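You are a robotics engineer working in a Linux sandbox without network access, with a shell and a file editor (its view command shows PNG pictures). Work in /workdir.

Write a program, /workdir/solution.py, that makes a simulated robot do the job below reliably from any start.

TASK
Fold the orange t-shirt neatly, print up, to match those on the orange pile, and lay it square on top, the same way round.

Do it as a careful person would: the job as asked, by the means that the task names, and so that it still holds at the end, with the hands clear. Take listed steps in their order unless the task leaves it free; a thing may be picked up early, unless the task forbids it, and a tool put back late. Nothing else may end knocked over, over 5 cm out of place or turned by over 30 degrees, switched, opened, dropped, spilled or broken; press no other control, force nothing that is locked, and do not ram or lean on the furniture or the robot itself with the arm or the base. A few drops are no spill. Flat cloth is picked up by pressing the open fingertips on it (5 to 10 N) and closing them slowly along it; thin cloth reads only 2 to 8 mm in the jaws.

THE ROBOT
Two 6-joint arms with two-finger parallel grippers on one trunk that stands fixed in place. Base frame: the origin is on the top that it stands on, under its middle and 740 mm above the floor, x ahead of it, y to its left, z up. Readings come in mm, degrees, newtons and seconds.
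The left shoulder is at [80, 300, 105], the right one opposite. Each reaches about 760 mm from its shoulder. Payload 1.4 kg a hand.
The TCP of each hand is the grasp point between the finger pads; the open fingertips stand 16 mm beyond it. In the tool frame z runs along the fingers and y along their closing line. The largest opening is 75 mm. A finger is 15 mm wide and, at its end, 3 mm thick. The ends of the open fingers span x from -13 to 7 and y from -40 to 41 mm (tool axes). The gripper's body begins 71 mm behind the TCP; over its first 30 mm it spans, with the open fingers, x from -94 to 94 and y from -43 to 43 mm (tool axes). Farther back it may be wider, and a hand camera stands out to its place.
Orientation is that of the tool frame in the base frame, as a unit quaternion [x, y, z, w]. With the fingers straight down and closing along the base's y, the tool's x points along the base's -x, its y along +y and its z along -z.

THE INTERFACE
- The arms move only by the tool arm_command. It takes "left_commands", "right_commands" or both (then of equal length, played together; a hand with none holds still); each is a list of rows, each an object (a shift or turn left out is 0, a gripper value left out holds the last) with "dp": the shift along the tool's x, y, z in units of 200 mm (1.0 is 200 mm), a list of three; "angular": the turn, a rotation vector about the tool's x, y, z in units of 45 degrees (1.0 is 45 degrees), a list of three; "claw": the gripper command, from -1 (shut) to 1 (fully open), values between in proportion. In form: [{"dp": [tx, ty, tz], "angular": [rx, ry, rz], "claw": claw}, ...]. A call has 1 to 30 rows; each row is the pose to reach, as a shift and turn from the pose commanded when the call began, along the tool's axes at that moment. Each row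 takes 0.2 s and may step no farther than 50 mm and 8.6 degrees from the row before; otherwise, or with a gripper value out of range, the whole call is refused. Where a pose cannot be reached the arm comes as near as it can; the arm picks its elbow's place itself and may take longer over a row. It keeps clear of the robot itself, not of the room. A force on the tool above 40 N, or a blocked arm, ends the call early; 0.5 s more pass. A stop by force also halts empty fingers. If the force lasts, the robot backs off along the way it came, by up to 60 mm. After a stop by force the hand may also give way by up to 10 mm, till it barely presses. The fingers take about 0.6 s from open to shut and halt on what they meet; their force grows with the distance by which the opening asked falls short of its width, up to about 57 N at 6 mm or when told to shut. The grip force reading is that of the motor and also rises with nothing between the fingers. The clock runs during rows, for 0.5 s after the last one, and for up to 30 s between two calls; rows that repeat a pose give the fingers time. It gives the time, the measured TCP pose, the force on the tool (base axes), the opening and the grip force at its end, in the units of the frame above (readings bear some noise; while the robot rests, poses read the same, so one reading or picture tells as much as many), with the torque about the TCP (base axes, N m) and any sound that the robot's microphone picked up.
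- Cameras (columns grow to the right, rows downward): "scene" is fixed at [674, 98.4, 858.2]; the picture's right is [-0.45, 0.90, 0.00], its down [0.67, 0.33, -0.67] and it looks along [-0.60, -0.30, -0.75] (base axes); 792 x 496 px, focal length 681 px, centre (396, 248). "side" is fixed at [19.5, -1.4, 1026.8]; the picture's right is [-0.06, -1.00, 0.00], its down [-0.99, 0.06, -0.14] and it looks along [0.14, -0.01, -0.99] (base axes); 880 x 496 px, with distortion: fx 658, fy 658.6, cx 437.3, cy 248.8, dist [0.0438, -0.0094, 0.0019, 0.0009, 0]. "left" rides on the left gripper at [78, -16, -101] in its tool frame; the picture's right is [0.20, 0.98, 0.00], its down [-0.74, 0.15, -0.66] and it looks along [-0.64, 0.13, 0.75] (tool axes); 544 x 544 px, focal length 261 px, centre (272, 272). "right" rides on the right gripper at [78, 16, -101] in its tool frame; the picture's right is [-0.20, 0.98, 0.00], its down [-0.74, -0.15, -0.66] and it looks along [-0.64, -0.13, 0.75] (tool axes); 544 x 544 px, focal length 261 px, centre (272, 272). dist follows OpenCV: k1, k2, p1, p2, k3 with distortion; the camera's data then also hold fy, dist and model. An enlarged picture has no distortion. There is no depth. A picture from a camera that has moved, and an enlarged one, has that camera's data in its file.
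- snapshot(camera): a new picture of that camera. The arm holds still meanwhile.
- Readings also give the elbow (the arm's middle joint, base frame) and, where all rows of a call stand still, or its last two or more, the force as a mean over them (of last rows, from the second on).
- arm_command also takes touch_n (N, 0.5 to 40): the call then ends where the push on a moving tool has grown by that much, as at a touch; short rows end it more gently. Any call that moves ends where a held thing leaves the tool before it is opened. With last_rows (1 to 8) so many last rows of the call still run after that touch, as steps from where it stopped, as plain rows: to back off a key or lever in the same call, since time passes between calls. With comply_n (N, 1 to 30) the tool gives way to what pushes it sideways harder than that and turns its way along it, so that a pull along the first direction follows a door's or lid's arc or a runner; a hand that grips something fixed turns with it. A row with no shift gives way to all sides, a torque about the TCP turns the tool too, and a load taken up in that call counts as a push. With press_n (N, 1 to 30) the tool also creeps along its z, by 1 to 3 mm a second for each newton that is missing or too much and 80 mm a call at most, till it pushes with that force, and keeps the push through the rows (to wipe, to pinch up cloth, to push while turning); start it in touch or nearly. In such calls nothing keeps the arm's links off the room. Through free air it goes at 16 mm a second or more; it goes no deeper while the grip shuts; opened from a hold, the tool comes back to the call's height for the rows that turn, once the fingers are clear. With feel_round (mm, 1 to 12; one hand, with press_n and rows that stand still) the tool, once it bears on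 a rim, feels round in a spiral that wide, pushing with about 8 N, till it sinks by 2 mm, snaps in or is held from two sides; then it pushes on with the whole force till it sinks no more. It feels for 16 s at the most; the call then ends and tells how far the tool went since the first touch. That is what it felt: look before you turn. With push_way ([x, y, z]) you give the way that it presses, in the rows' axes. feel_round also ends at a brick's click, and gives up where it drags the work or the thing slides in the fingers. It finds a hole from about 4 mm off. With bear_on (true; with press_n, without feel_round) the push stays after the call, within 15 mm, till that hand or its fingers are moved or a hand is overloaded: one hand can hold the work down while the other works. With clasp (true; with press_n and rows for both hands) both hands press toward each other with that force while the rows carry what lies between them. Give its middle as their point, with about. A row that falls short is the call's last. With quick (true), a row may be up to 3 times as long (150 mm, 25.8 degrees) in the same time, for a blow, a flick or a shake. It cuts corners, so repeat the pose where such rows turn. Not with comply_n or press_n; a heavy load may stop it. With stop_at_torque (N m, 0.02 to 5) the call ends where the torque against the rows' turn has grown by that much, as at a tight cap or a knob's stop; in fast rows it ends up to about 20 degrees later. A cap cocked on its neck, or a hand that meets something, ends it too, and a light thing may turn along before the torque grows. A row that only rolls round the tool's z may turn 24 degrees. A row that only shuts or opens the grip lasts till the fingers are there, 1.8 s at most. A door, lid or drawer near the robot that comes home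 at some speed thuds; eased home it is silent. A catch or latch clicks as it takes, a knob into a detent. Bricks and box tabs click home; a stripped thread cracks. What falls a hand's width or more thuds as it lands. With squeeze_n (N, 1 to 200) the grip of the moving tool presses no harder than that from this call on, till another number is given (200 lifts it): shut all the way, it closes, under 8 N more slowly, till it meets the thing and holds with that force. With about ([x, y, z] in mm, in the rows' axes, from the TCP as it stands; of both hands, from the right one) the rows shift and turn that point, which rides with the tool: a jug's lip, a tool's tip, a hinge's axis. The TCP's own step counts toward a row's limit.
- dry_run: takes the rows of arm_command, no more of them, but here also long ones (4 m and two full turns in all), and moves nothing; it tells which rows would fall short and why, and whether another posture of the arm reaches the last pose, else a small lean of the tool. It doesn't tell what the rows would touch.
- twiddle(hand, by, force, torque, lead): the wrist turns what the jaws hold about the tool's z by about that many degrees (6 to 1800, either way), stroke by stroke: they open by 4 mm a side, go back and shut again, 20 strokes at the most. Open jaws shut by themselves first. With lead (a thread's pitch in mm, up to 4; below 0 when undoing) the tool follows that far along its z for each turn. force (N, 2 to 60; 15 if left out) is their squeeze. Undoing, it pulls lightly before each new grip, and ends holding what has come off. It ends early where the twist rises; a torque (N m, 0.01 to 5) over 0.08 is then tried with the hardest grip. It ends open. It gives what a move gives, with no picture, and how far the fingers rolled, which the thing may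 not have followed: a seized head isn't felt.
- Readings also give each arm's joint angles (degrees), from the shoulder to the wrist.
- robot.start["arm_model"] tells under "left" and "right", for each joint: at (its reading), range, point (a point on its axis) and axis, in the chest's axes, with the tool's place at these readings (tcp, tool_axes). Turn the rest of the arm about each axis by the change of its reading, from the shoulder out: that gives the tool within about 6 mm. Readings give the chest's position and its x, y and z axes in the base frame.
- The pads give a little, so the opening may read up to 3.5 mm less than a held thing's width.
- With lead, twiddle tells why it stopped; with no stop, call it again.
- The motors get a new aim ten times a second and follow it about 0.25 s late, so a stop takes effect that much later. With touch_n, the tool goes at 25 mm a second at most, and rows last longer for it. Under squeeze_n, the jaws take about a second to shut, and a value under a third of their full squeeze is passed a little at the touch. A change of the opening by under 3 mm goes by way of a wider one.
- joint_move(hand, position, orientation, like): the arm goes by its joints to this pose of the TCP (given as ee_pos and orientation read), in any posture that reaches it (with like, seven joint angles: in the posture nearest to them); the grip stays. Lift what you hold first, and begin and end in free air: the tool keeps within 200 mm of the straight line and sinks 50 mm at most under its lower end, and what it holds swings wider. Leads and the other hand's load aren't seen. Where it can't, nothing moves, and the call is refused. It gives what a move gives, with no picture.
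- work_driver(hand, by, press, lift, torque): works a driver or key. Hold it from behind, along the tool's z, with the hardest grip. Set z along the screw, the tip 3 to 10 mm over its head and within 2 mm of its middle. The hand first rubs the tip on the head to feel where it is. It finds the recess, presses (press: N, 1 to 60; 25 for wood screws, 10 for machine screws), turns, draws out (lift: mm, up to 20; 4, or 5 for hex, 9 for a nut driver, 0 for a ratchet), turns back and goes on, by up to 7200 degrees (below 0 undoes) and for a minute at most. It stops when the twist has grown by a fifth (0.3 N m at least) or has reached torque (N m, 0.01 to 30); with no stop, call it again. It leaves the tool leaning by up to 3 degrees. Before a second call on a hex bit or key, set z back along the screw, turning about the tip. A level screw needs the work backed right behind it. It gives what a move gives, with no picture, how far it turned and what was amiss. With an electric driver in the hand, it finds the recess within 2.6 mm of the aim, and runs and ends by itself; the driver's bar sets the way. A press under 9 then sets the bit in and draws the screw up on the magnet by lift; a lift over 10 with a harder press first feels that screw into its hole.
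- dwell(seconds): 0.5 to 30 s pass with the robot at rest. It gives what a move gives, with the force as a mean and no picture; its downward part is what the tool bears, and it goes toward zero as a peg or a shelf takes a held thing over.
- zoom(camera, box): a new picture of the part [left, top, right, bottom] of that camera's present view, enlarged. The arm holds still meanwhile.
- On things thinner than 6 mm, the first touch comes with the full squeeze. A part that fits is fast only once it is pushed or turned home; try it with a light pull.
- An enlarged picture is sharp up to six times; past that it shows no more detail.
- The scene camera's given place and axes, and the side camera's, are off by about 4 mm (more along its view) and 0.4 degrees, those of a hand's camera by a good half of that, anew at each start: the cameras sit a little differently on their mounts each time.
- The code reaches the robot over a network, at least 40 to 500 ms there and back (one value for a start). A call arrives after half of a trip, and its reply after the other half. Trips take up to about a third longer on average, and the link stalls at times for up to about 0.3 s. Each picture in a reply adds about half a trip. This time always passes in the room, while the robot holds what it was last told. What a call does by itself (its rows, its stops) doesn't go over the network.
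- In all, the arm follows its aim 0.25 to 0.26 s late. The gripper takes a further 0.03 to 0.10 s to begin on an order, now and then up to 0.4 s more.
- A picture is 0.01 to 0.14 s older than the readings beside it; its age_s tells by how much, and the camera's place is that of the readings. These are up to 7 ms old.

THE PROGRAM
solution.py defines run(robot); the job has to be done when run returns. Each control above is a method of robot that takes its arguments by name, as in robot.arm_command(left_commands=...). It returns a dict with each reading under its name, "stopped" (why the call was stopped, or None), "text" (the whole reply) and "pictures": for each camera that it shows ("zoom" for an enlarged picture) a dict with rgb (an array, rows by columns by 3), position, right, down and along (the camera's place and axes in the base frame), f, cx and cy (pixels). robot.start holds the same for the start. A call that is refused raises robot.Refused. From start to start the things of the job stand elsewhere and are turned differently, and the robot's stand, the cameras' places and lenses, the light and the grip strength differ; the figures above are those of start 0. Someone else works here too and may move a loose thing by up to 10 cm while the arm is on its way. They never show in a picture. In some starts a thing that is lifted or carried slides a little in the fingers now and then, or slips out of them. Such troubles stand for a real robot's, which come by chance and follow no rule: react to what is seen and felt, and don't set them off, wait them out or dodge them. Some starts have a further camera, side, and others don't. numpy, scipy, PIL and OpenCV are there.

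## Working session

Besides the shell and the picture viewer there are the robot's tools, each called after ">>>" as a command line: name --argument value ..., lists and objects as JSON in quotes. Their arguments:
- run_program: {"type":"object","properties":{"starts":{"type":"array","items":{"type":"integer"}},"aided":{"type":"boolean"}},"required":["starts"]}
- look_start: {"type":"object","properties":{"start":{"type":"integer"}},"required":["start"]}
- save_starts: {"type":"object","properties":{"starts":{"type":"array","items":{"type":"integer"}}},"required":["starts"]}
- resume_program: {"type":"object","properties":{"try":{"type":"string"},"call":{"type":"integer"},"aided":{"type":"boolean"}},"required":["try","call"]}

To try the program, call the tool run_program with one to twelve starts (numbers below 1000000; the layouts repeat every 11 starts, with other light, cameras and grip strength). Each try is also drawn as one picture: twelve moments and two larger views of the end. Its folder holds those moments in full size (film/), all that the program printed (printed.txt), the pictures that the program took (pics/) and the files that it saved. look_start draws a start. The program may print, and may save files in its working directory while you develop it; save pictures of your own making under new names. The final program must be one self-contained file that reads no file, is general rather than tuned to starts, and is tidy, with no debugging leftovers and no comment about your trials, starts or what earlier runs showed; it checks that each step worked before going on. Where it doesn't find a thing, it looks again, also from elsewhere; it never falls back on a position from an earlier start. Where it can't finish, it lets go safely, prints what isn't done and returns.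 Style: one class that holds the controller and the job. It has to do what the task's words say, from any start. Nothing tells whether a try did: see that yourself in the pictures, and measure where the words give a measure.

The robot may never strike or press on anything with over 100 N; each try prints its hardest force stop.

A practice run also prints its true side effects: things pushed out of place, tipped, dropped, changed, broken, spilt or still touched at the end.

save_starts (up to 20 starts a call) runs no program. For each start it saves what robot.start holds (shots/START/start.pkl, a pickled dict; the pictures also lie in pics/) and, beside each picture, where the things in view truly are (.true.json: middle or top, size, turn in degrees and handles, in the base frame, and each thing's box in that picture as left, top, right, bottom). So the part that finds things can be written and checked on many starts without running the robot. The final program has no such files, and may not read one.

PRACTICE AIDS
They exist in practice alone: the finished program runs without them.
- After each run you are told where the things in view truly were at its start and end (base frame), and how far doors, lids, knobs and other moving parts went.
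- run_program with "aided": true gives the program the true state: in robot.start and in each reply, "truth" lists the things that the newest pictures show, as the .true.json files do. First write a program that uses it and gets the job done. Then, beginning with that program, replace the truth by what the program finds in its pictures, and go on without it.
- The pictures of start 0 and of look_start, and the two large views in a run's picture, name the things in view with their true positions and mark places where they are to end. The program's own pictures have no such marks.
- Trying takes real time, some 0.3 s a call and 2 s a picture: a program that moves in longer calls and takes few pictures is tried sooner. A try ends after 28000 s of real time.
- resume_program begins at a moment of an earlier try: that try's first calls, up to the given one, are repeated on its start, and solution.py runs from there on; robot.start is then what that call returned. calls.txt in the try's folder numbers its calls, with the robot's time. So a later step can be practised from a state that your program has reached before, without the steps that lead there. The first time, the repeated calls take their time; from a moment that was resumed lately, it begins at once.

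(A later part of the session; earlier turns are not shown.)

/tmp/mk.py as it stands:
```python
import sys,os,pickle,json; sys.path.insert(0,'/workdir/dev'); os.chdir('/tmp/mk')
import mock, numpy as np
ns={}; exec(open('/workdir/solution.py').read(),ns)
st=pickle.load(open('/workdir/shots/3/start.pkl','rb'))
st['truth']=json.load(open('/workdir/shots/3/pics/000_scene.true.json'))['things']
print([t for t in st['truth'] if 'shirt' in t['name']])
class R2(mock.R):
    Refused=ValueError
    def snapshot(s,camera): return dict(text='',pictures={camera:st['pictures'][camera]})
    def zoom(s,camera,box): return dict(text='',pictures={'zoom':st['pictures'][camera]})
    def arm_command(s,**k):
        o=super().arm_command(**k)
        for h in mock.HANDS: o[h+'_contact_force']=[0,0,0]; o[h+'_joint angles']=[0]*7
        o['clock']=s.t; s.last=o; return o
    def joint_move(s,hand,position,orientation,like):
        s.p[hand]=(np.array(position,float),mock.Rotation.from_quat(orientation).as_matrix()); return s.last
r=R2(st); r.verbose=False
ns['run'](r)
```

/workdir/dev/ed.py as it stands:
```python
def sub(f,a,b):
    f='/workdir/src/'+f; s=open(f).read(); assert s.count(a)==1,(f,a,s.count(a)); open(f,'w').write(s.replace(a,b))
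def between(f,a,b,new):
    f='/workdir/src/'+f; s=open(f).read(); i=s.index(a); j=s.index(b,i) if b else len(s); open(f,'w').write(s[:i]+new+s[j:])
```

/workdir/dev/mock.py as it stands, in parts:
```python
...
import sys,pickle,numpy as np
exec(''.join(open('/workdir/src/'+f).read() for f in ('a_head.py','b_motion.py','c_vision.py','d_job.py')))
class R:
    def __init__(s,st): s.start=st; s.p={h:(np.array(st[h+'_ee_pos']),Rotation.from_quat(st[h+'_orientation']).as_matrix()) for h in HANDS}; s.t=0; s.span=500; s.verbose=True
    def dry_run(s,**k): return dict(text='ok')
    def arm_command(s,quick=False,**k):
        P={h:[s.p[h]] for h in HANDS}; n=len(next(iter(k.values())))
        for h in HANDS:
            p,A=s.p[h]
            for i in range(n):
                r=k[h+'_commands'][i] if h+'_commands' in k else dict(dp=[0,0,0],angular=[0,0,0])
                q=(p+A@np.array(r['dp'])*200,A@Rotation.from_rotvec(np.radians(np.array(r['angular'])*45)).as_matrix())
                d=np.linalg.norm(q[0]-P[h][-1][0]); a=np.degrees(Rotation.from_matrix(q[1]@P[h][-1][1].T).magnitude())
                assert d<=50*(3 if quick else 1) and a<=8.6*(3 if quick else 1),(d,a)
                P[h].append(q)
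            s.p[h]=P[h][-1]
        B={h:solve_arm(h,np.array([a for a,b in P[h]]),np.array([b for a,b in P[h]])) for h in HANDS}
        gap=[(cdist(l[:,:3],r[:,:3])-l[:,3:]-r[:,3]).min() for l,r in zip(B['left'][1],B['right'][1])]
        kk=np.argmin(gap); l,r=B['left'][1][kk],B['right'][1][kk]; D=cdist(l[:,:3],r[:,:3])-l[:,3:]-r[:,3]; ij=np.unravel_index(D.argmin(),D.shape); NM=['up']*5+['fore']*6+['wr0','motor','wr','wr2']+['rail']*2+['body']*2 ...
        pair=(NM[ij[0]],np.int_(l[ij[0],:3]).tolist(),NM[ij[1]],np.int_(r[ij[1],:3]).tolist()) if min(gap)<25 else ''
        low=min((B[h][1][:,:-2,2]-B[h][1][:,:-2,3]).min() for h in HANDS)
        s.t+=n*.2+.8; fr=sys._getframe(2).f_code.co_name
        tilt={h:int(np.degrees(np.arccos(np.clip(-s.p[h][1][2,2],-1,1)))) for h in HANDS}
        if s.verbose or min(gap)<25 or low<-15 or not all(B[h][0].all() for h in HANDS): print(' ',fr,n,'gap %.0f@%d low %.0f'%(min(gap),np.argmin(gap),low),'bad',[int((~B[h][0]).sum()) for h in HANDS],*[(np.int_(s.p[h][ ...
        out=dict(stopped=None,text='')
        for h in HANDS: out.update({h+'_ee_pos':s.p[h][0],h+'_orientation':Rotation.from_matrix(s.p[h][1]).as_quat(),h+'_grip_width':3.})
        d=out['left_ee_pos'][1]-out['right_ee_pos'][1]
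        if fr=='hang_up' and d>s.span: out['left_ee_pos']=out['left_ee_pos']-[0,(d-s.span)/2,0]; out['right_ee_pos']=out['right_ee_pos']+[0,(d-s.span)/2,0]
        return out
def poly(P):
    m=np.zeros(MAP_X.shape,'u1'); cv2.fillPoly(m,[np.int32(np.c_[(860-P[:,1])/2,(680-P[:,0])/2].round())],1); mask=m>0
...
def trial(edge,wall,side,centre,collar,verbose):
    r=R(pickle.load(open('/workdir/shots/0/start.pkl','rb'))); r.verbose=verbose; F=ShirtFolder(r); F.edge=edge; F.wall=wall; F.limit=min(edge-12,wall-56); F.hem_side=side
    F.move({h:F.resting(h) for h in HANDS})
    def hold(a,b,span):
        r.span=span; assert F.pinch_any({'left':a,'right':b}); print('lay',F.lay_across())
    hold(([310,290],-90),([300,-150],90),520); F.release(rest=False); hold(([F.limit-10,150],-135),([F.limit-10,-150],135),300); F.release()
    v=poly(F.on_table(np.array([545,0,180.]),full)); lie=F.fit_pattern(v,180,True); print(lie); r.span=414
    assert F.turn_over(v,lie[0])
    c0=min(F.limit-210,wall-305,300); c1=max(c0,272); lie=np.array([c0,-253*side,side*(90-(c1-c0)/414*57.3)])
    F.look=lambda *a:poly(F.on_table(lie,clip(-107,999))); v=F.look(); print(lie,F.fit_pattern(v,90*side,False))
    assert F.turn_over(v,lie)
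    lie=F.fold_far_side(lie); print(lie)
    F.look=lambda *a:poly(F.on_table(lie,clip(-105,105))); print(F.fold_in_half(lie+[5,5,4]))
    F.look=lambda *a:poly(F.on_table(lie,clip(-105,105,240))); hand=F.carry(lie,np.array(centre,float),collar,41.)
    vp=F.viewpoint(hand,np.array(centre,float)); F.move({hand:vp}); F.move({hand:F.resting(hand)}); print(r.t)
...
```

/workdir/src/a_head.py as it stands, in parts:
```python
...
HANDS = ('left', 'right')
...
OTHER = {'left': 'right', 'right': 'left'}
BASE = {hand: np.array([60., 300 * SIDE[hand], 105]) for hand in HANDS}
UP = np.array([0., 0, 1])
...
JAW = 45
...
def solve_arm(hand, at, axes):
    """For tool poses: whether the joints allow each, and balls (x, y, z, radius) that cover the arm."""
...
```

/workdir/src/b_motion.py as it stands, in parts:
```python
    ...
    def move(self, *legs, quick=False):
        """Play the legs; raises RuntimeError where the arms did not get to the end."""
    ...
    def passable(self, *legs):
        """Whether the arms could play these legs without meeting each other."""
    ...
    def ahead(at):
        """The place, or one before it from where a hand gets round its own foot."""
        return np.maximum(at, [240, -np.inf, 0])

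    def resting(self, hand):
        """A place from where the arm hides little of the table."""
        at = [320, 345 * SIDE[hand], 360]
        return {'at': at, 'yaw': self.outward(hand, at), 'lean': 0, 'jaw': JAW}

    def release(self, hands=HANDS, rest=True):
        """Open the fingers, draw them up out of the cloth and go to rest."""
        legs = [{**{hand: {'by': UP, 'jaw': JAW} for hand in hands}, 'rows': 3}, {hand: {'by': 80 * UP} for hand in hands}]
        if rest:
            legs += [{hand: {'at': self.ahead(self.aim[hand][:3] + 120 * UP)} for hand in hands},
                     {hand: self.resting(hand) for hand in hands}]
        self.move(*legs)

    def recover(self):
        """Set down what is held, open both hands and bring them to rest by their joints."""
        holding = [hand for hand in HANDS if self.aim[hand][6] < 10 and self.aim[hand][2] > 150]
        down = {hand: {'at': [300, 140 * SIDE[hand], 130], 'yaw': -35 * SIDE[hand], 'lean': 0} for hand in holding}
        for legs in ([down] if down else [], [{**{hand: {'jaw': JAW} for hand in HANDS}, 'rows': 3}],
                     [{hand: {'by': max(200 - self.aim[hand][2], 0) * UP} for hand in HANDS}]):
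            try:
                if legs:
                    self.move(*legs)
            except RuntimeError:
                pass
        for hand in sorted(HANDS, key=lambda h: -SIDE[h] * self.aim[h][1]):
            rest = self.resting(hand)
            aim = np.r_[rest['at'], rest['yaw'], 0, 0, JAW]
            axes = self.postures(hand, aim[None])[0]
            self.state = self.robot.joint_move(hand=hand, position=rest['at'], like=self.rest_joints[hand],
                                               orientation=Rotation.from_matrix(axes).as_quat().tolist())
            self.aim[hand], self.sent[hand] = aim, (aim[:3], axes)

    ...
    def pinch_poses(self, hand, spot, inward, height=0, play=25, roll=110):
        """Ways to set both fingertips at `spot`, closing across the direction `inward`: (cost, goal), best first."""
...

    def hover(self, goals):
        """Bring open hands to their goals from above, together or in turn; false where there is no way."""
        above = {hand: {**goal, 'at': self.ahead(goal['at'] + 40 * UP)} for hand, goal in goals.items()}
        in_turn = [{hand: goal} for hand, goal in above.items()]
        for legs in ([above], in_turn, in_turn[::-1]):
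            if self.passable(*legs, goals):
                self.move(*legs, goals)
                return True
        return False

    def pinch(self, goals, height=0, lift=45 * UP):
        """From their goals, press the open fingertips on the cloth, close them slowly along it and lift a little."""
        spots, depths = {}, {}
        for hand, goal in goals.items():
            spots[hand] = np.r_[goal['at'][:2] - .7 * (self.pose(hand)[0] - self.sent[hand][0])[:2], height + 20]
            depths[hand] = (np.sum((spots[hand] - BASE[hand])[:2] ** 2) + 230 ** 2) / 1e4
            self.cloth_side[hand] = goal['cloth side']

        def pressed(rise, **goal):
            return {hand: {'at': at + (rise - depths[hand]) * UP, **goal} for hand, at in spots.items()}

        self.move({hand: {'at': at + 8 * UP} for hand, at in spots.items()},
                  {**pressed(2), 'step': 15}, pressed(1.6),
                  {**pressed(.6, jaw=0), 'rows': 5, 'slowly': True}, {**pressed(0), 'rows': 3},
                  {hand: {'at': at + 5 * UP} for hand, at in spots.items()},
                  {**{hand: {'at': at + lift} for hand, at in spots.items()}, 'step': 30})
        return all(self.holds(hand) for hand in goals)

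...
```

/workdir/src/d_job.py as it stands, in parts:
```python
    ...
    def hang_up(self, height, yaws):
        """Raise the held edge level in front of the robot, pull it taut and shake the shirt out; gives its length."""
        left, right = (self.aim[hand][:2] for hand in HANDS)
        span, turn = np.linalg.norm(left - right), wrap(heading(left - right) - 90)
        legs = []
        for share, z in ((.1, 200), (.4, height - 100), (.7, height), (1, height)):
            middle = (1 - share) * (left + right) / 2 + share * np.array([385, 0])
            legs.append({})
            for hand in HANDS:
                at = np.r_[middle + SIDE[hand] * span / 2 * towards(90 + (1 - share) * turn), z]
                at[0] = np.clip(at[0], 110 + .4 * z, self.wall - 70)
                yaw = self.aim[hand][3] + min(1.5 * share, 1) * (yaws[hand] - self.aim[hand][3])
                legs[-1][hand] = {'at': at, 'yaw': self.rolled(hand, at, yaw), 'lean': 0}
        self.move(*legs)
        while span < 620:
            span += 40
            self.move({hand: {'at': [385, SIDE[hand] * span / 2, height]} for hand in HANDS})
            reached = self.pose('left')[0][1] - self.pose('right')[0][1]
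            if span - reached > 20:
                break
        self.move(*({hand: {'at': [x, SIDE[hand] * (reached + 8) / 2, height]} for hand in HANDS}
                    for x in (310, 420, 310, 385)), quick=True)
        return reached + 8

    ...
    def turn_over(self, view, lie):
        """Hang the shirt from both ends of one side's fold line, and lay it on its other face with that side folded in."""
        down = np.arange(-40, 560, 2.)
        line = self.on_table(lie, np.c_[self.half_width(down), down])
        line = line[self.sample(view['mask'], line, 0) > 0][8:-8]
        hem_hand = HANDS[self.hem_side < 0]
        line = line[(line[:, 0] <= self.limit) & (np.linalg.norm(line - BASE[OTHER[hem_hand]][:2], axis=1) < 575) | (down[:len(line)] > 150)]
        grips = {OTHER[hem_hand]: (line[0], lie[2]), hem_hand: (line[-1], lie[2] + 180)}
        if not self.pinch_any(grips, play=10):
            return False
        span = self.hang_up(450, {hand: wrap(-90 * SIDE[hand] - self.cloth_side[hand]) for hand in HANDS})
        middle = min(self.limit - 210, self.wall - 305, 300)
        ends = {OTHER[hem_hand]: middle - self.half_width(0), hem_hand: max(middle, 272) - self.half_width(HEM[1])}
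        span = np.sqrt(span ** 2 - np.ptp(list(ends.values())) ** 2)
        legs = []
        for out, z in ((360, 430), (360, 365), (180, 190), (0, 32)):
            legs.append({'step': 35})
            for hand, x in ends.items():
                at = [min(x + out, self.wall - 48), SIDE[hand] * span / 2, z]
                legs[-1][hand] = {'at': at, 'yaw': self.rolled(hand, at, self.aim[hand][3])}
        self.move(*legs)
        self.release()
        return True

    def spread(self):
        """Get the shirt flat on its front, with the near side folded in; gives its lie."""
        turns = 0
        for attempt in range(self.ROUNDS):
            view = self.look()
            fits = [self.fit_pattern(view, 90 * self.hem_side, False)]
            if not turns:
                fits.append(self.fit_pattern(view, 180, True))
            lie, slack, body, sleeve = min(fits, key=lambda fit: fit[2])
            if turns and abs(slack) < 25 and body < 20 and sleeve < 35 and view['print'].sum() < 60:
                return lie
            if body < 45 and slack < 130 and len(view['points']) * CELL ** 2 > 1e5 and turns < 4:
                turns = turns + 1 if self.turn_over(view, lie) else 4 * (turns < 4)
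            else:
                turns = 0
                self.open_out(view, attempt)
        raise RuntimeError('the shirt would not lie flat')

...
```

```bash
cd /workdir && python3 - <<'E'
import sys; sys.path.insert(0,'dev')
from ed import *
between('b_motion.py','    def release(self','    def recover','''    def travel(self, legs, before=(), after=()):
        """Play legs with the hands together or in turn, whichever keeps them apart; false where neither does."""
        in_turn = [[{hand: leg[hand]} for leg in legs] for hand in legs[0]]
        for way in (legs, sum(in_turn, []), sum(in_turn[::-1], [])):
            if self.passable(*before, *way, *after):
                self.move(*before, *way, *after)
                return True
        return False

    def release(self, hands=HANDS, rest=True):
        """Open the fingers, draw them up out of the cloth and go to rest."""
        self.move({**{hand: {'by': UP, 'jaw': JAW} for hand in hands}, 'rows': 3},
                  {hand: {'by': 50 * UP} for hand in hands},
                  {hand: {'at': self.ahead(self.aim[hand][:3] + 110 * UP)} for hand in hands})
        if rest and not self.travel([{hand: self.resting(hand) for hand in hands}]):
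            self.recover()

''')
between('b_motion.py','    def hover(self','    def pinch(self','''    def hover(self, goals):
        """Bring open hands to their goals from above; false where there is no way."""
        above = {hand: {**goal, 'at': self.ahead(goal['at'] + 40 * UP)} for hand, goal in goals.items()}
        return self.travel([above], after=[goals])

''')
sub('b_motion.py','''    def travel(self, legs, before=(), after=()):
        """Play legs with the hands together or in turn, whichever keeps them apart; false where neither does."""
        in_turn = [[{hand: leg[hand]} for leg in legs] for hand in legs[0]]
        for way in (legs, sum(in_turn, []), sum(in_turn[::-1], [])):
            if self.passable(*before, *way, *after):
                self.move(*before, *way, *after)
''','''    def travel(self, goals, *then):
        """Go to the goals with the hands together or in turn, whichever keeps them apart; false where neither does."""
        in_turn = [{hand: goal} for hand, goal in goals.items()]
        for legs in ([goals], in_turn, in_turn[::-1]):
            if self.passable(*legs, *then):
                self.move(*legs, *then)
''')
sub('b_motion.py','self.travel([{hand: self.resting(hand) for hand in hands}])','self.travel({hand: self.resting(hand) for hand in hands})')
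sub('b_motion.py','self.travel([above], after=[goals])','self.travel(above, goals)')
sub('d_job.py','''        line = line[(line[:, 0] <= self.limit) & (np.linalg.norm(line - BASE[OTHER[hem_hand]][:2], axis=1) < 575) | (down[:len(line)] > 150)]
        grips = {OTHER[hem_hand]: (line[0], lie[2]), hem_hand: (line[-1], lie[2] + 180)}
''','''        line = line[line[:, 0] <= self.limit]
        shoulder = next((spot for spot in line[:40:5] if self.pinch_poses(OTHER[hem_hand], spot, lie[2], play=10)), line[40])
        grips = {OTHER[hem_hand]: (shoulder, lie[2]), hem_hand: (line[-1], lie[2] + 180)}
''')
s=open('dev/mock.py').read()
s=s.replace("""    def dry_run(s,**k): return dict(text='ok')
""","""    def dry_run(s,**k):
        n=len(next(iter(k.values()))); B={}
        for h in HANDS:
            p,A=s.p[h]; rows=k.get(h+'_commands',[dict(dp=[0,0,0],angular=[0,0,0])]*n)
            B[h]=solve_arm(h,np.array([p+A@np.array(r['dp'])*200 for r in rows]),np.array([A@Rotation.from_rotvec(np.radians(np.array(r['angular'])*45)).as_matrix() for r in rows]))[1]
        gap=min((cdist(l[:,:3],r[:,:3])-l[:,3:]-r[:,3]).min() for l,r in zip(B['left'],B['right']))
        if gap<15: print('   dry short',int(gap))
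        return dict(text='ok' if gap>=15 else 'short')
""")
open('dev/mock.py','w').write(s)
E
python3 dev/mock.py | sed -n '19,200p'
```

```text
lay True
  release 9 gap 108@5 low 63 bad [0, 0] ([239, 153, 159], 0) ([239, -154, 159], 0) 
  travel 7 gap 156@0 low 63 bad [0, 0] ([319, 345, 359], 43) ([320, -345, 359], 43) 
(array([545.6,  -1.3, 179.9]), -0.580827924107935, 2.6217897, 3.0163305)
   dry short -14
   dry short -14
   dry short -20
ERR Traceback (most recent call last):
  File "/workdir/dev/mock.py", line 62, in <module>
    try: trial(*a,i==0)
         ~~~~~^^^^^^^^^
  File "/workdir/dev/mock.py", line 50, in trial
    assert F.turn_over(v,lie[0])
           ~~~~~~~~~~~^^^^^^^^^^
AssertionError

== (600, 600, -1, (123, -561), 3)
lay False
lay True
(array([545.5,   0.9, 180.1]), -0.4936166559571001, 2.5710285, 2.709956)
   dry short -14
   dry short -20
   dry short -14
ERR Traceback (most recent call last):
  File "/workdir/dev/mock.py", line 62, in <module>
    try: trial(*a,i==0)
         ~~~~~^^^^^^^^^
  File "/workdir/dev/mock.py", line 50, in trial
    assert F.turn_over(v,lie[0])
           ~~~~~~~~~~~^^^^^^^^^^
AssertionError

== (550, 550, 1, (106, -549), 30)
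lay False
lay True
(array([545.6,  -1.3, 179.9]), -0.580827924107935, 2.6252398, 3.0163305)
   dry short -17
   dry short -17
   dry short -25
ERR Traceback (most recent call last):
  File "/workdir/dev/mock.py", line 62, in <module>
    try: trial(*a,i==0)
         ~~~~~^^^^^^^^^
  File "/workdir/dev/mock.py", line 50, in trial
    assert F.turn_over(v,lie[0])
           ~~~~~~~~~~~^^^^^^^^^^
AssertionError

== (450, inf, 1, (205, 520), 180)
lay False
lay True
(array([543.6,  -1.5, 179.8]), 1.4018787189236923, 2.7752123, 2.9310532)
   dry short -30
   dry short -26
   dry short -44
ERR Traceback (most recent call last):
  File "/workdir/dev/mock.py", line 62, in <module>
    try: trial(*a,i==0)
         ~~~~~^^^^^^^^^
  File "/workdir/dev/mock.py", line 50, in trial
    assert F.turn_over(v,lie[0])
           ~~~~~~~~~~~^^^^^^^^^^
AssertionError

== (497, inf, 1, (270, 510), 180)
lay False
lay True
(array([545. ,  -1.1, 179.9]), 0.05903358467203114, 2.6193333, 2.7401612)
   dry short -17
   dry short -17
   dry short -25
ERR Traceback (most recent call last):
  File "/workdir/dev/mock.py", line 62, in <module>
    try: trial(*a,i==0)
         ~~~~~^^^^^^^^^
  File "/workdir/dev/mock.py", line 50, in trial
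    assert F.turn_over(v,lie[0])
           ~~~~~~~~~~~^^^^^^^^^^
AssertionError
```

```bash
cd /workdir && python3 - <<'E'
import sys; sys.path.insert(0,'dev')
from ed import *
between('b_motion.py','    def travel(self','    def recover','''    def travel(self, *legs):
        """Play the legs with the hands together or in turn, whichever keeps them apart; false where neither does."""
        in_turn = [[{hand: leg[hand]} for leg in legs] for hand in legs[0]]
        for way in (legs, sum(in_turn, []), sum(in_turn[::-1], [])):
            if self.passable(*way):
                self.move(*way)
                return True
        return False

    def release(self, hands=HANDS, rest=True):
        """Open the fingers, draw them up out of the cloth and go to rest."""
        self.move({**{hand: {'by': UP, 'jaw': JAW} for hand in hands}, 'rows': 3}, {hand: {'by': 55 * UP} for hand in hands})
        if not self.travel({hand: {'at': self.ahead(self.aim[hand][:3] + 50 * UP)} for hand in hands},
                           *[{hand: self.resting(hand) for hand in hands}] * rest):
            self.recover()

''')
E
python3 dev/mock.py | sed -n '19,200p'
```

```text
  lay_across 21 gap 108@21 low 63 bad [0, 0] ([99, 153, 49], 0) ([99, -154, 49], 0) 
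lay True
  release 5 gap 108@5 low 63 bad [0, 0] ([99, 153, 105], 0) ([99, -154, 105], 0) 
  travel 11 gap 108@0 low 63 bad [0, 0] ([319, 345, 359], 43) ([320, -345, 359], 43) 
(array([545.6,  -1.3, 179.9]), -0.580827924107935, 2.6217897, 3.0163305)
   dry short -14
  travel 26 gap 82@26 low 63 bad [0, 0] ([87, 100, 69], 0) ([461, 101, 69], 34) 
  pinch 16 gap 82@0 low -1 bad [0, 0] ([87, 100, 64], 0) ([461, 101, 64], 34) 
  hang_up 20 gap 65@2 low 63 bad [0, 0] ([385, 186, 449], 59) ([385, -186, 449], 56) 
  hang_up 1 gap 230@0 low 63 bad [0, 0] ([385, 206, 449], 58) ([385, -206, 449], 56) 
  hang_up 1 gap 260@0 low 63 bad [0, 0] ([385, 226, 449], 58) ([385, -226, 449], 58) 
  hang_up 4 gap 263@2 low 63 bad [0, 0] ([385, 210, 449], 58) ([385, -211, 449], 56) 
  turn_over 23 gap 211@23 low 63 bad [0, 0] ([194, 210, 31], 0) ([187, -210, 31], 0) 
  release 5 gap 211@4 low 63 bad [0, 0] ([194, 210, 87], 0) ([187, -210, 87], 0) 
  travel 16 gap 211@0 low 63 bad [0, 0] ([319, 345, 359], 43) ([319, -345, 359], 43) 
[ 295. -253.   90.] (array([ 295.7, -253.4,   89.9]), -0.4528624821094436, 2.441258, 2.6473987)
  travel 15 gap 197@14 low 63 bad [0, 0] ([395, 205, 69], 0) ([401, -207, 69], 0) 
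  pinch 15 gap 197@14 low 45 bad [0, 0] ([395, 205, 64], 0) ([401, -207, 64], 0) 
  hang_up 12 gap 197@2 low 63 bad [0, 0] ([384, 206, 449], 58) ([384, -206, 449], 58) 
  hang_up 1 gap 254@0 low 63 bad [0, 0] ([384, 226, 449], 58) ([384, -226, 449], 58) 
  hang_up 4 gap 259@2 low 63 bad [0, 0] ([384, 210, 449], 58) ([384, -211, 449], 58) 
  turn_over 23 gap 157@23 low 63 bad [0, 0] ([194, 210, 31], 0) ([187, -210, 31], 0) 
  release 5 gap 157@5 low 63 bad [0, 0] ([194, 210, 87], 0) ([187, -210, 87], 0) 
  travel 16 gap 157@0 low 63 bad [0, 0] ([319, 345, 359], 43) ([319, -345, 359], 43) 
  travel 19 gap 158@17 low 63 bad [0, 0] ([447, 204, 69], 4) ([507, -132, 69], 10) 
  pinch 15 gap 158@1 low 32 bad [0, 0] ([433, 204, 41], 4) ([493, -132, 41], 10) 
  fold_far_side 12 gap 147@12 low 54 bad [0, 0] ([346, 205, 32], 29) ([294, -134, 37], 29) 
  release 5 gap 147@5 low 54 bad [0, 0] ([346, 205, 88], 29) ([294, -134, 93], 29) 
  travel 19 gap 147@2 low 63 bad [0, 0] ([319, 344, 359], 43) ([319, -345, 359], 43) 
[ 295.7 -253.4   89.9]
  travel 18 gap 30@17 low 63 bad [0, 0] ([386, 208, 69], 24) ([213, 193, 69], 35) 
  pinch 16 gap 42@0 low 5 bad [0, 0] ([386, 188, 49], 24) ([213, 173, 49], 35) 
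  fold_in_half 19 gap 54@1 low 63 bad [0, 0] ([382, -219, 44], 26) ([208, -217, 44], 16) 
  release 5 gap 52@5 low 63 bad [0, 0] ([382, -219, 100], 32) ([208, -217, 100], 16) 
   dry short -2
   dry short 1
   dry short 9
  recover 3 gap 52@1 low 63 bad [0, 0] ([382, -219, 100], 32) ([208, -217, 100], 16) 
  recover 3 gap 43@2 low 63 bad [0, 0] ([382, -219, 199], 42) ([208, -217, 199], 21) Traceback (most recent call last):
  File "/workdir/dev/mock.py", line 62, in <module>
    try: trial(*a,i==0)
         ~~~~~^^^^^^^^^
  File "/workdir/dev/mock.py", line 55, in trial
    F.look=lambda *a:poly(F.on_table(lie,clip(-105,105))); print(F.fold_in_half(lie+[5,5,4]))
                                                                 ~~~~~~~~~~~~~~^^^^^^^^^^^^^
  File "<string>", line 811, in fold_in_half
  File "<string>", line 253, in release
  File "<string>", line 270, in recover
AttributeError: 'R' object has no attribute 'joint_move'
```

```bash
cd /workdir && python3 - <<'E'
import sys; sys.path.insert(0,'dev')
from ed import *
sub('b_motion.py','''        if not self.travel({hand: {'at': self.ahead(self.aim[hand][:3] + 50 * UP)} for hand in hands},
                           *[{hand: self.resting(hand) for hand in hands}] * rest):
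            self.recover()
''','''        legs = [{hand: {'at': self.ahead(self.aim[hand][:3] + 50 * UP)} for hand in hands}]
        if rest:
            legs += [{hand: {'at': [max(self.aim[hand][0], 260), self.aim[hand][1], 300], 'lean': 0} for hand in hands},
                     {hand: self.resting(hand) for hand in hands}]
        if not self.travel(*legs):
            self.recover()
''')
s=open('dev/mock.py').read()
s=s.replace("""    def arm_command(s,quick""","""    def joint_move(s,hand,position,orientation,like):
        print('   JOINT MOVE'); s.p[hand]=(np.array(position,float),Rotation.from_quat(orientation).as_matrix()); return s.out
    def arm_command(s,quick""").replace("        return out\n","        s.out=out; return out\n").replace("F.hem_side=side","F.hem_side=side; F.rest_joints=dict(left=0,right=0)")
open('dev/mock.py','w').write(s)
E
python3 dev/mock.py | sed -n '46,200p'
```

```text
  release 5 gap 147@5 low 54 bad [0, 0] ([346, 205, 88], 29) ([294, -134, 93], 29) 
  travel 23 gap 145@4 low 63 bad [0, 0] ([319, 345, 359], 43) ([320, -345, 359], 43) 
[ 295.7 -253.4   89.9]
  travel 18 gap 30@17 low 63 bad [0, 0] ([386, 208, 69], 24) ([213, 193, 69], 35) 
  pinch 16 gap 42@0 low 5 bad [0, 0] ([386, 188, 49], 24) ([213, 173, 49], 35) 
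  fold_in_half 19 gap 54@1 low 63 bad [0, 0] ([382, -219, 44], 26) ([208, -217, 44], 16) 
  release 5 gap 52@5 low 63 bad [0, 0] ([382, -219, 100], 32) ([208, -217, 100], 16) 
   dry short 6
  travel 30 gap 12@3 low 63 bad [0, 0] ([319, 345, 359], 43) ([275, -251, 315], 36) ('cam', [302, -225, 291], 'motor', [249, -186, 283])
  travel 11 gap 443@0 low 63 bad [0, 0] ([319, 345, 359], 43) ([320, -344, 359], 43) 
[ 295.9 -246.2   89.8]
  travel 10 gap 278@9 low 63 bad [0, 0] ([319, 345, 359], 43) ([295, -28, 69], 0) 
  pinch 15 gap 282@3 low 45 bad [0, 0] ([319, 345, 359], 43) ([296, -48, 54], 0) 
  carry 28 gap 303@0 low 63 bad [0, 0] ([319, 345, 359], 43) ([308, -608, 293], 39) 
  carry 13 gap 538@1 low 63 bad [0, 0] ([319, 345, 359], 43) ([86, -557, 74], 1) 
  carry 5 gap 540@0 low 63 bad [0, 0] ([319, 345, 359], 43) ([86, -557, 155], 1) 
  trial 11 gap 520@11 low 63 bad [0, 0] ([319, 345, 359], 43) ([116, -615, 299], 31) 
  trial 20 gap 462@10 low 63 bad [0, 0] ([319, 345, 359], 43) ([320, -344, 359], 43) 
178.40000000000006
== (600, 600, -1, (123, -561), 3)
lay False
lay True
(array([545.5,   0.9, 180.1]), -0.4936166559571001, 2.5710285, 2.709956)
   dry short -14
   dry short -35
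[295. 253. -90.] (array([295.8, 253.4, -89.9]), -0.4619872540855936, 2.4407513, 2.6395242)
[295.8 253.4 -89.9]
   dry short 8
[295.9 246.2 -89.8]
186.80000000000004
== (550, 550, 1, (106, -549), 30)
lay False
lay True
(array([545.6,  -1.3, 179.9]), -0.580827924107935, 2.6252398, 3.0163305)
   dry short -17
[ 245.  -253.    86.3] (array([ 246.3, -253.7,   86.3]), -1.741809019769968, 2.315307, 2.8109531)
[ 246.3 -253.7   86.3]
   dry short 0
   dry short -14
   dry short 13
[ 246.9 -247.1   86.3]
179.80000000000004
== (450, inf, 1, (205, 520), 180)
lay False
lay True
(array([543.6,  -1.5, 179.8]), 1.4018787189236923, 2.7752123, 2.9310532)
   dry short -30
[ 228.  -253.    83.9] (array([ 228.9, -253.9,   83.8]), -1.5536051773502486, 2.0425751, 3.167997)
[ 290.  -253.4   87. ]
  travel 18 gap 18@17 low 63 bad [0, 0] ([403, 201, 69], 20) ([231, 198, 69], 35) ('fore', [310, 292, 330], 'motor', [287, 204, 304])
   dry short -3
[ 290.8 -245.9   87. ]
177.20000000000005
== (497, inf, 1, (270, 510), 180)
lay False
lay True
(array([545. ,  -1.1, 179.9]), 0.05903358467203114, 2.6193333, 2.7401612)
   dry short -17
[ 275. -253.   90.] (array([ 275.6, -253.4,   89.9]), -0.49066277385868123, 2.421092, 3.3245876)
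[ 275.6 -253.4   89.9]
  travel 19 gap 21@15 low 63 bad [0, 0] ([366, 207, 69], 19) ([193, 193, 69], 35) ('cam', [343, 179, 261], 'rail', [286, 159, 243])
   dry short -7
[ 274.8 -246.4   89.6]
173.40000000000006
```

```bash
cd /workdir && python3 - <<'E'
import sys; sys.path.insert(0,'dev')
from ed import *
sub('d_job.py','''        self.move(*legs)
        while span < 620:''','''        self.move(*legs)
        if not all(map(self.holds, HANDS)):
            raise RuntimeError('the shirt slipped from a hand')
        while span < 620:''')
sub('d_job.py','''                turns = turns + 1 if self.turn_over(view, lie) else 4 * (turns < 4)
''','''                turns += self.turn_over(view, lie)
''')
E
cat src/{a_head,b_motion,c_vision,d_job,z_dev}.py > solution.py; mkdir -p /tmp/mk; python3 /tmp/mk.py | tail -20; tail -20 /tmp/mk/log.txt | cut -c1-200
```

```text
[{'name': 'orange t-shirt', 'centre': [195.0, -38.0, 30.0], 'corners': [[122.0, 73.0, 15.0], [166.0, -140.0, 13.0], [300.0, -95.0, 6.0], [214.0, 61.0, 9.0]], 'top_z': 88.0, 'own_corners': [[123.0, -3.0, 2.0], [179.0, -64.0, 4.0], [167.0, -120.0, 1.0], [158.0, 60.0, 1.0]], 'lies_open': 0.17, 'neck': [288.0, -81.0, 9.0], 'box': [339, 214, 463, 361]}, {'name': 'folded orange t-shirt', 'centre': [202.0, -584.0, 10.0], 'size': [215.0, 244.0, 21.0], 'yaw': -105.0, 'tilt': 0, 'foot_top_z': [-2.0, 22.0], 'box': [369, 83, 502, 117]}, {'name': 'folded orange t-shirt', 'centre': [192.0, -582.0, 31.0], 'size': [215.0, 244.0, 21.0], 'yaw': -103.0, 'tilt': 0, 'foot_top_z': [21.0, 41.0], 'box': [374, 34, 510, 104]}]
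TROUBLE 159 flat: out of time
#145 joint_move ['']
#146 joint_move ['']
   T [[123, -3, 2], [179, -64, 4], [167, -120, 1], [158, 60, 1]] [288, -81, 9] 0.2 88.0
   look spread area 30060 print 0
   fit 90 [43.7, -141.9, 69.0] 237.5 124.0 45.9
   fit 180 [562.2, -107.9, 179.9] 10.9 264.5 272.6
#149 dry_run ['ok']
#150 hover/travel 9 t=239/5 r[274, -108, 70] F[0, 0, 0] w3.0 ['']
#151 pinch/pinch 15 t=243/5 r[274, -108, 65] F[0, 0, 0] w3.0 ['']
   PINCH True ('right', [274, -108], -12, [0, 0], -180)
#152 take_ends/draw_out 18 t=247/5 r[290, 29, 600] F[0, 0, 0] w3.0 ['']
#153 take_ends/draw_out 8 t=250/5 r[290, 29, 600] F[0, 0, 0] w3.0 ['']
#154 take_ends/draw_out 21 t=255/5 r[309, -290, 59] F[0, 0, 0] w3.0 ['']
   T [[123, -3, 2], [179, -64, 4], [167, -120, 1], [158, 60, 1]] [288, -81, 9] 0.2 88.0
   look take_ends area 30060 print 0
#157 dry_run ['ok']
#158 hover/travel 12 t=258/6 l[139, 56, 70] F[0, 0, 0] w3.0 ['']
#159 pinch/pinch 15 t=262/6 l[139, 56, 65] F[0, 0, 0] w3.0 ['']
   PINCH True ('left', [139, 56], -39, [0, 0], 0)
TROUBLE flat: out of time
```

>>> run_program --starts '[11,12,13,14,15,16,17,18,19,20,21,22]' --aided true

```text
start 11: the program ran to its end; ended at 343 s after 149 calls; force stops 0; side effects: club tee is still touched; picture: runs/012_start11/film.png
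truly, at the start (base frame, mm): orange t-shirt middle [146.0, 12.0, 30.0], its own corners (two of the hem, then the upper outer ends) [[224.0, -6.0, 2.0], [156.0, 41.0, 4.0], [154.0, 98.0, 1.0], [205.0, -75.0, 1.0]], the middle of its top edge [46.0, 32.0, 9.0], 18% lying open; folded orange t-shirt middle [205.0, 520.0, 31.0], turned 90.0 degrees; folded orange t-shirt middle [196.0, 516.0, 10.0], turned 88.0 degrees
truly, at the end (base frame, mm): orange t-shirt middle [268.0, -45.0, 21.0], its own corners (two of the hem, then the upper outer ends) [[188.0, 169.0, 28.0], [261.0, 12.0, 39.0], [336.0, -286.0, 42.0], [347.0, 114.0, 1.0]], the middle of its top edge [313.0, -63.0, 20.0], 35% lying open; folded orange t-shirt middle [196.0, 516.0, 10.0], turned 88.0 degrees; folded orange t-shirt middle [205.0, 520.0, 31.0], turned 90.0 degrees
TROUBLE 43 the left hand cannot reach [227. 262. 200.   0.   0.   0.   0.]
TROUBLE 105 a move ended early (stopped in row 5 (right hand): the arm was blocked (arm near the robot's body); the commanded pose is now the measured one)
TROUBLE 149 flat: out of time

start 12: the program ran to its end; ended at 244 s after 104 calls; force stops 0; side effects: club tee is still touched; picture: runs/012_start12/film.png
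truly, at the start (base frame, mm): orange t-shirt middle [162.0, -102.0, 30.0], its own corners (two of the hem, then the upper outer ends) [[82.0, -91.0, 2.0], [154.0, -132.0, 4.0], [160.0, -189.0, 1.0], [96.0, -20.0, 1.0]], the middle of its top edge [263.0, -115.0, 9.0], 18% lying open; folded orange t-shirt middle [112.0, -540.0, 10.0], turned -63.0 degrees; folded orange t-shirt middle [106.0, -549.0, 31.0], turned -60.0 degrees
truly, at the end (base frame, mm): orange t-shirt middle [283.0, -35.0, 10.0], its own corners (two of the hem, then the upper outer ends) [[493.0, 112.0, 35.0], [482.0, -204.0, 51.0], [161.0, -231.0, 1.0], [194.0, 229.0, 5.0]], the middle of its top edge [280.0, -28.0, 7.0], 65% lying open
TROUBLE 75 the left hand cannot reach [196. 243. 175.   0.   0.   0.   0.]
TROUBLE 104 flat: out of time

start 13: the program ran to its end; ended at 188 s after 92 calls; force stops 0; side effects: none; picture: runs/012_start13/film.png
truly, at the start (base frame, mm): orange t-shirt middle [183.0, -132.0, 30.0], its own corners (two of the hem, then the upper outer ends) [[120.0, -82.0, 2.0], [161.0, -153.0, 4.0], [137.0, -205.0, 1.0], [168.0, -28.0, 1.0]], the middle of its top edge [264.0, -194.0, 9.0], 18% lying open; folded orange t-shirt middle [134.0, -554.0, 10.0], turned -89.0 degrees; folded orange t-shirt middle [123.0, -561.0, 31.0], turned -87.0 degrees
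truly, at the end (base frame, mm): orange t-shirt middle [247.0, -18.0, 10.0], its own corners (two of the hem, then the upper outer ends) [[206.0, 250.0, 5.0], [429.0, 131.0, 2.0], [342.0, -148.0, 1.0], [299.0, -20.0, 1.0]], the middle of its top edge [202.0, -218.0, 19.0], 50% lying open; folded orange t-shirt middle [123.0, -561.0, 31.0], turned -87.0 degrees
TROUBLE 32 the left hand cannot reach [216. 245. 200.   0.   0.   0.   0.]
TROUBLE 61 the left hand cannot reach [224. 244. 220.   0.   0.   0.   0.]
TROUBLE 89 the left hand cannot reach [201. 234. 200.   0.   0.   0.   0.]

start 14: the program ran to its end; ended at 320 s after 148 calls; force stops 0; side effects: club tee is still touched; picture: runs/012_start14/film.png
truly, at the start (base frame, mm): orange t-shirt middle [195.0, -38.0, 30.0], its own corners (two of the hem, then the upper outer ends) [[123.0, -3.0, 2.0], [179.0, -64.0, 4.0], [167.0, -120.0, 1.0], [158.0, 60.0, 1.0]], the middle of its top edge [288.0, -81.0, 9.0], 17% lying open; folded orange t-shirt middle [202.0, -584.0, 10.0], turned -105.0 degrees; folded orange t-shirt middle [192.0, -582.0, 31.0], turned -103.0 degrees
truly, at the end (base frame, mm): orange t-shirt middle [282.0, -18.0, 22.0], its own corners (two of the hem, then the upper outer ends) [[332.0, 127.0, 16.0], [313.0, 53.0, 14.0], [311.0, -292.0, 45.0], [266.0, 41.0, 1.0]], the middle of its top edge [244.0, -69.0, 2.0], 32% lying open; folded orange t-shirt middle [202.0, -584.0, 10.0], turned -105.0 degrees; folded orange t-shirt middle [192.0, -582.0, 31.0], turned -103.0 degrees
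TROUBLE 148 flat: out of time

start 15: the program ran to its end; ended at 245 s after 123 calls; force stops 0; side effects: club tee is still touched; picture: runs/012_start15/film.png
truly, at the start (base frame, mm): orange t-shirt middle [198.0, 67.0, 30.0], its own corners (two of the hem, then the upper outer ends) [[278.0, 77.0, 2.0], [198.0, 98.0, 4.0], [178.0, 151.0, 1.0], [282.0, 4.0, 1.0]], the middle of its top edge [97.0, 53.0, 9.0], 17% lying open; folded orange t-shirt middle [271.0, 509.0, 31.0], turned 92.0 degrees; folded orange t-shirt middle [263.0, 504.0, 10.0], turned 89.0 degrees; flash card pack middle [319.0, -685.0, 9.0], turned 97.0 degrees
truly, at the end (base frame, mm): orange t-shirt middle [282.0, -41.0, 24.0], its own corners (two of the hem, then the upper outer ends) [[356.0, 101.0, 3.0], [294.0, 1.0, 2.0], [297.0, -281.0, 47.0], [276.0, 164.0, 47.0]], the middle of its top edge [339.0, -100.0, 13.0], 29% lying open; folded orange t-shirt middle [263.0, 504.0, 10.0], turned 89.0 degrees; folded orange t-shirt middle [271.0, 509.0, 31.0], turned 92.0 degrees; flash card pack middle [319.0, -685.0, 9.0], turned 97.0 degrees
TROUBLE 32 the right hand cannot reach [ 194. -230.  200.    0.    0.    0.    0.]
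TROUBLE 61 the left hand cannot reach [221. 260. 188.   0.   0.   0.   0.]
TROUBLE 123 flat: out of time

start 16: the program ran to its end; ended at 370 s after 150 calls; force stops 0; side effects: club tee is still touched; picture: runs/012_start16/film.png
truly, at the start (base frame, mm): orange t-shirt middle [221.0, -67.0, 30.0], its own corners (two of the hem, then the upper outer ends) [[142.0, -79.0, 2.0], [222.0, -98.0, 4.0], [244.0, -150.0, 1.0], [135.0, -7.0, 1.0]], the middle of its top edge [322.0, -50.0, 9.0], 18% lying open; folded orange t-shirt middle [193.0, -545.0, 10.0], turned -62.0 degrees; folded orange t-shirt middle [187.0, -554.0, 31.0], turned -59.0 degrees
truly, at the end (base frame, mm): orange t-shirt middle [278.0, -121.0, 16.0], its own corners (two of the hem, then the upper outer ends) [[238.0, -201.0, 43.0], [319.0, -193.0, 42.0], [295.0, -128.0, 12.0], [287.0, -156.0, 5.0]], the middle of its top edge [313.0, -213.0, 3.0], 22% lying open; folded orange t-shirt middle [193.0, -545.0, 10.0], turned -62.0 degrees; folded orange t-shirt middle [187.0, -554.0, 31.0], turned -59.0 degrees
TROUBLE 150 the left hand cannot reach [ 340. -206.   78.   62.  -17.  -34.   45.]

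start 17: the program ran to its end; ended at 219 s after 93 calls; force stops 0; side effects: none; picture: runs/012_start17/film.png
truly, at the start (base frame, mm): orange t-shirt middle [213.0, -55.0, 30.0], its own corners (two of the hem, then the upper outer ends) [[132.0, -50.0, 2.0], [207.0, -85.0, 4.0], [218.0, -141.0, 1.0], [141.0, 22.0, 1.0]], the middle of its top edge [315.0, -59.0, 9.0], 18% lying open; folded orange t-shirt middle [217.0, -523.0, 10.0], turned -77.0 degrees; folded orange t-shirt middle [207.0, -536.0, 31.0], turned -74.0 degrees
truly, at the end (base frame, mm): orange t-shirt middle [239.0, 5.0, 10.0], its own corners (two of the hem, then the upper outer ends) [[177.0, 250.0, 4.0], [408.0, 197.0, 2.0], [391.0, -173.0, 2.0], [180.0, -37.0, 1.0]], the middle of its top edge [196.0, -218.0, 11.0], 55% lying open; folded orange t-shirt middle [207.0, -536.0, 31.0], turned -74.0 degrees; folded orange t-shirt middle [217.0, -523.0, 10.0], turned -77.0 degrees
TROUBLE 32 the left hand cannot reach [208. 239. 200.   0.   0.   0.   0.]
TROUBLE 61 a move ended early (it fell short)
TROUBLE 90 the left hand cannot reach [205. 236. 200.   0.   0.   0.   0.]

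start 18: the program ran to its end; ended at 274 s after 110 calls; force stops 0; side effects: club tee is still touched; picture: runs/012_start18/film.png
truly, at the start (base frame, mm): orange t-shirt middle [207.0, -116.0, 30.0], its own corners (two of the hem, then the upper outer ends) [[134.0, -82.0, 2.0], [191.0, -142.0, 4.0], [180.0, -198.0, 1.0], [169.0, -19.0, 1.0]], the middle of its top edge [301.0, -158.0, 9.0], 18% lying open; folded orange t-shirt middle [248.0, -518.0, 10.0], turned -93.0 degrees; folded orange t-shirt middle [240.0, -520.0, 31.0], turned -91.0 degrees
truly, at the end (base frame, mm): orange t-shirt middle [284.0, -28.0, 20.0], its own corners (two of the hem, then the upper outer ends) [[337.0, 84.0, 2.0], [297.0, 77.0, 21.0], [323.0, -286.0, 58.0], [225.0, 63.0, 1.0]], the middle of its top edge [320.0, -94.0, 2.0], 35% lying open; folded orange t-shirt middle [248.0, -518.0, 10.0], turned -93.0 degrees; folded orange t-shirt middle [240.0, -520.0, 31.0], turned -91.0 degrees
TROUBLE 66 the left hand cannot reach [200. 233. 200.   0.   0.   0.   0.]
TROUBLE 94 the right hand cannot reach [ 189. -228.  188.    0.    0.    0.    0.]
TROUBLE 110 flat: out of time

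start 19: the program ran to its end; ended at 297 s after 135 calls; force stops 0; side effects: club tee is still touched; picture: runs/012_start19/film.png
truly, at the start (base frame, mm): orange t-shirt middle [135.0, -49.0, 30.0], its own corners (two of the hem, then the upper outer ends) [[72.0, 1.0, 2.0], [113.0, -70.0, 4.0], [89.0, -122.0, 1.0], [120.0, 55.0, 1.0]], the middle of its top edge [216.0, -111.0, 9.0], 18% lying open; folded orange t-shirt middle [186.0, -492.0, 10.0], turned -76.0 degrees; folded orange t-shirt middle [176.0, -505.0, 31.0], turned -73.0 degrees
truly, at the end (base frame, mm): orange t-shirt middle [271.0, -29.0, 23.0], its own corners (two of the hem, then the upper outer ends) [[343.0, 45.0, 2.0], [274.0, 106.0, 2.0], [202.0, 85.0, 1.0], [292.0, -288.0, 57.0]], the middle of its top edge [223.0, -33.0, 10.0], 32% lying open; folded orange t-shirt middle [186.0, -492.0, 10.0], turned -76.0 degrees; folded orange t-shirt middle [176.0, -505.0, 31.0], turned -73.0 degrees
TROUBLE 135 flat: out of time

start 20: the program ran to its end; ended at 241 s after 111 calls; force stops 0; side effects: club tee is still touched; picture: runs/012_start20/film.png
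truly, at the start (base frame, mm): orange t-shirt middle [231.0, -126.0, 30.0], its own corners (two of the hem, then the upper outer ends) [[152.0, -138.0, 2.0], [232.0, -157.0, 4.0], [254.0, -209.0, 1.0], [145.0, -66.0, 1.0]], the middle of its top edge [332.0, -109.0, 9.0], 18% lying open; folded orange t-shirt middle [121.0, -565.0, 10.0], turned -113.0 degrees; folded orange t-shirt middle [111.0, -567.0, 31.0], turned -110.0 degrees
truly, at the end (base frame, mm): orange t-shirt middle [284.0, -120.0, 21.0], its own corners (two of the hem, then the upper outer ends) [[310.0, 78.0, 8.0], [260.0, 83.0, 26.0], [259.0, -148.0, 1.0], [296.0, -210.0, 20.0]], the middle of its top edge [336.0, -257.0, 7.0], 33% lying open; folded orange t-shirt middle [121.0, -565.0, 10.0], turned -113.0 degrees; folded orange t-shirt middle [111.0, -567.0, 31.0], turned -110.0 degrees
TROUBLE 111 flat: out of time

start 21: the program ran to its end; ended at 367 s after 173 calls; force stops 0; side effects: club tee is still touched; picture: runs/012_start21/film.png
truly, at the start (base frame, mm): orange t-shirt middle [189.0, -148.0, 30.0], its own corners (two of the hem, then the upper outer ends) [[115.0, -117.0, 2.0], [174.0, -175.0, 4.0], [165.0, -232.0, 1.0], [147.0, -52.0, 1.0]], the middle of its top edge [284.0, -187.0, 9.0], 18% lying open; folded orange t-shirt middle [186.0, -527.0, 10.0], turned -62.0 degrees; folded orange t-shirt middle [180.0, -536.0, 31.0], turned -60.0 degrees
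truly, at the end (base frame, mm): orange t-shirt middle [283.0, -41.0, 23.0], its own corners (two of the hem, then the upper outer ends) [[286.0, 148.0, 13.0], [294.0, 37.0, 8.0], [319.0, -288.0, 49.0], [310.0, 61.0, 1.0]], the middle of its top edge [389.0, -142.0, 2.0], 38% lying open; folded orange t-shirt middle [186.0, -527.0, 10.0], turned -62.0 degrees; folded orange t-shirt middle [180.0, -536.0, 31.0], turned -60.0 degrees
TROUBLE 65 the left hand cannot reach [219. 258. 188.   0.   0.   0.   0.]
TROUBLE 173 flat: out of time

start 22: the program ran to its end; ended at 415 s after 182 calls; force stops 0; side effects: none; picture: runs/012_start22/film.png
truly, at the start (base frame, mm): orange t-shirt middle [146.0, 12.0, 30.0], its own corners (two of the hem, then the upper outer ends) [[224.0, -6.0, 2.0], [156.0, 41.0, 4.0], [154.0, 98.0, 1.0], [205.0, -75.0, 1.0]], the middle of its top edge [46.0, 32.0, 9.0], 18% lying open; folded orange t-shirt middle [196.0, 516.0, 10.0], turned 88.0 degrees
truly, at the end (base frame, mm): orange t-shirt middle [214.0, 533.0, 65.0], its own corners (two of the hem, then the upper outer ends) [[218.0, 457.0, 43.0], [153.0, 621.0, 42.0], [179.0, 547.0, 75.0], [217.0, 561.0, 75.0]], the middle of its top edge [126.0, 523.0, 70.0], 22% lying open
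TROUBLE 43 the left hand cannot reach [227. 261. 200.   0.   0.   0.   0.]
TROUBLE 107 a move ended early (stopped in row 4 (right hand): the arm was blocked (arm near the robot's body); the commanded pose is now the measured one)
DONE 412.7
```

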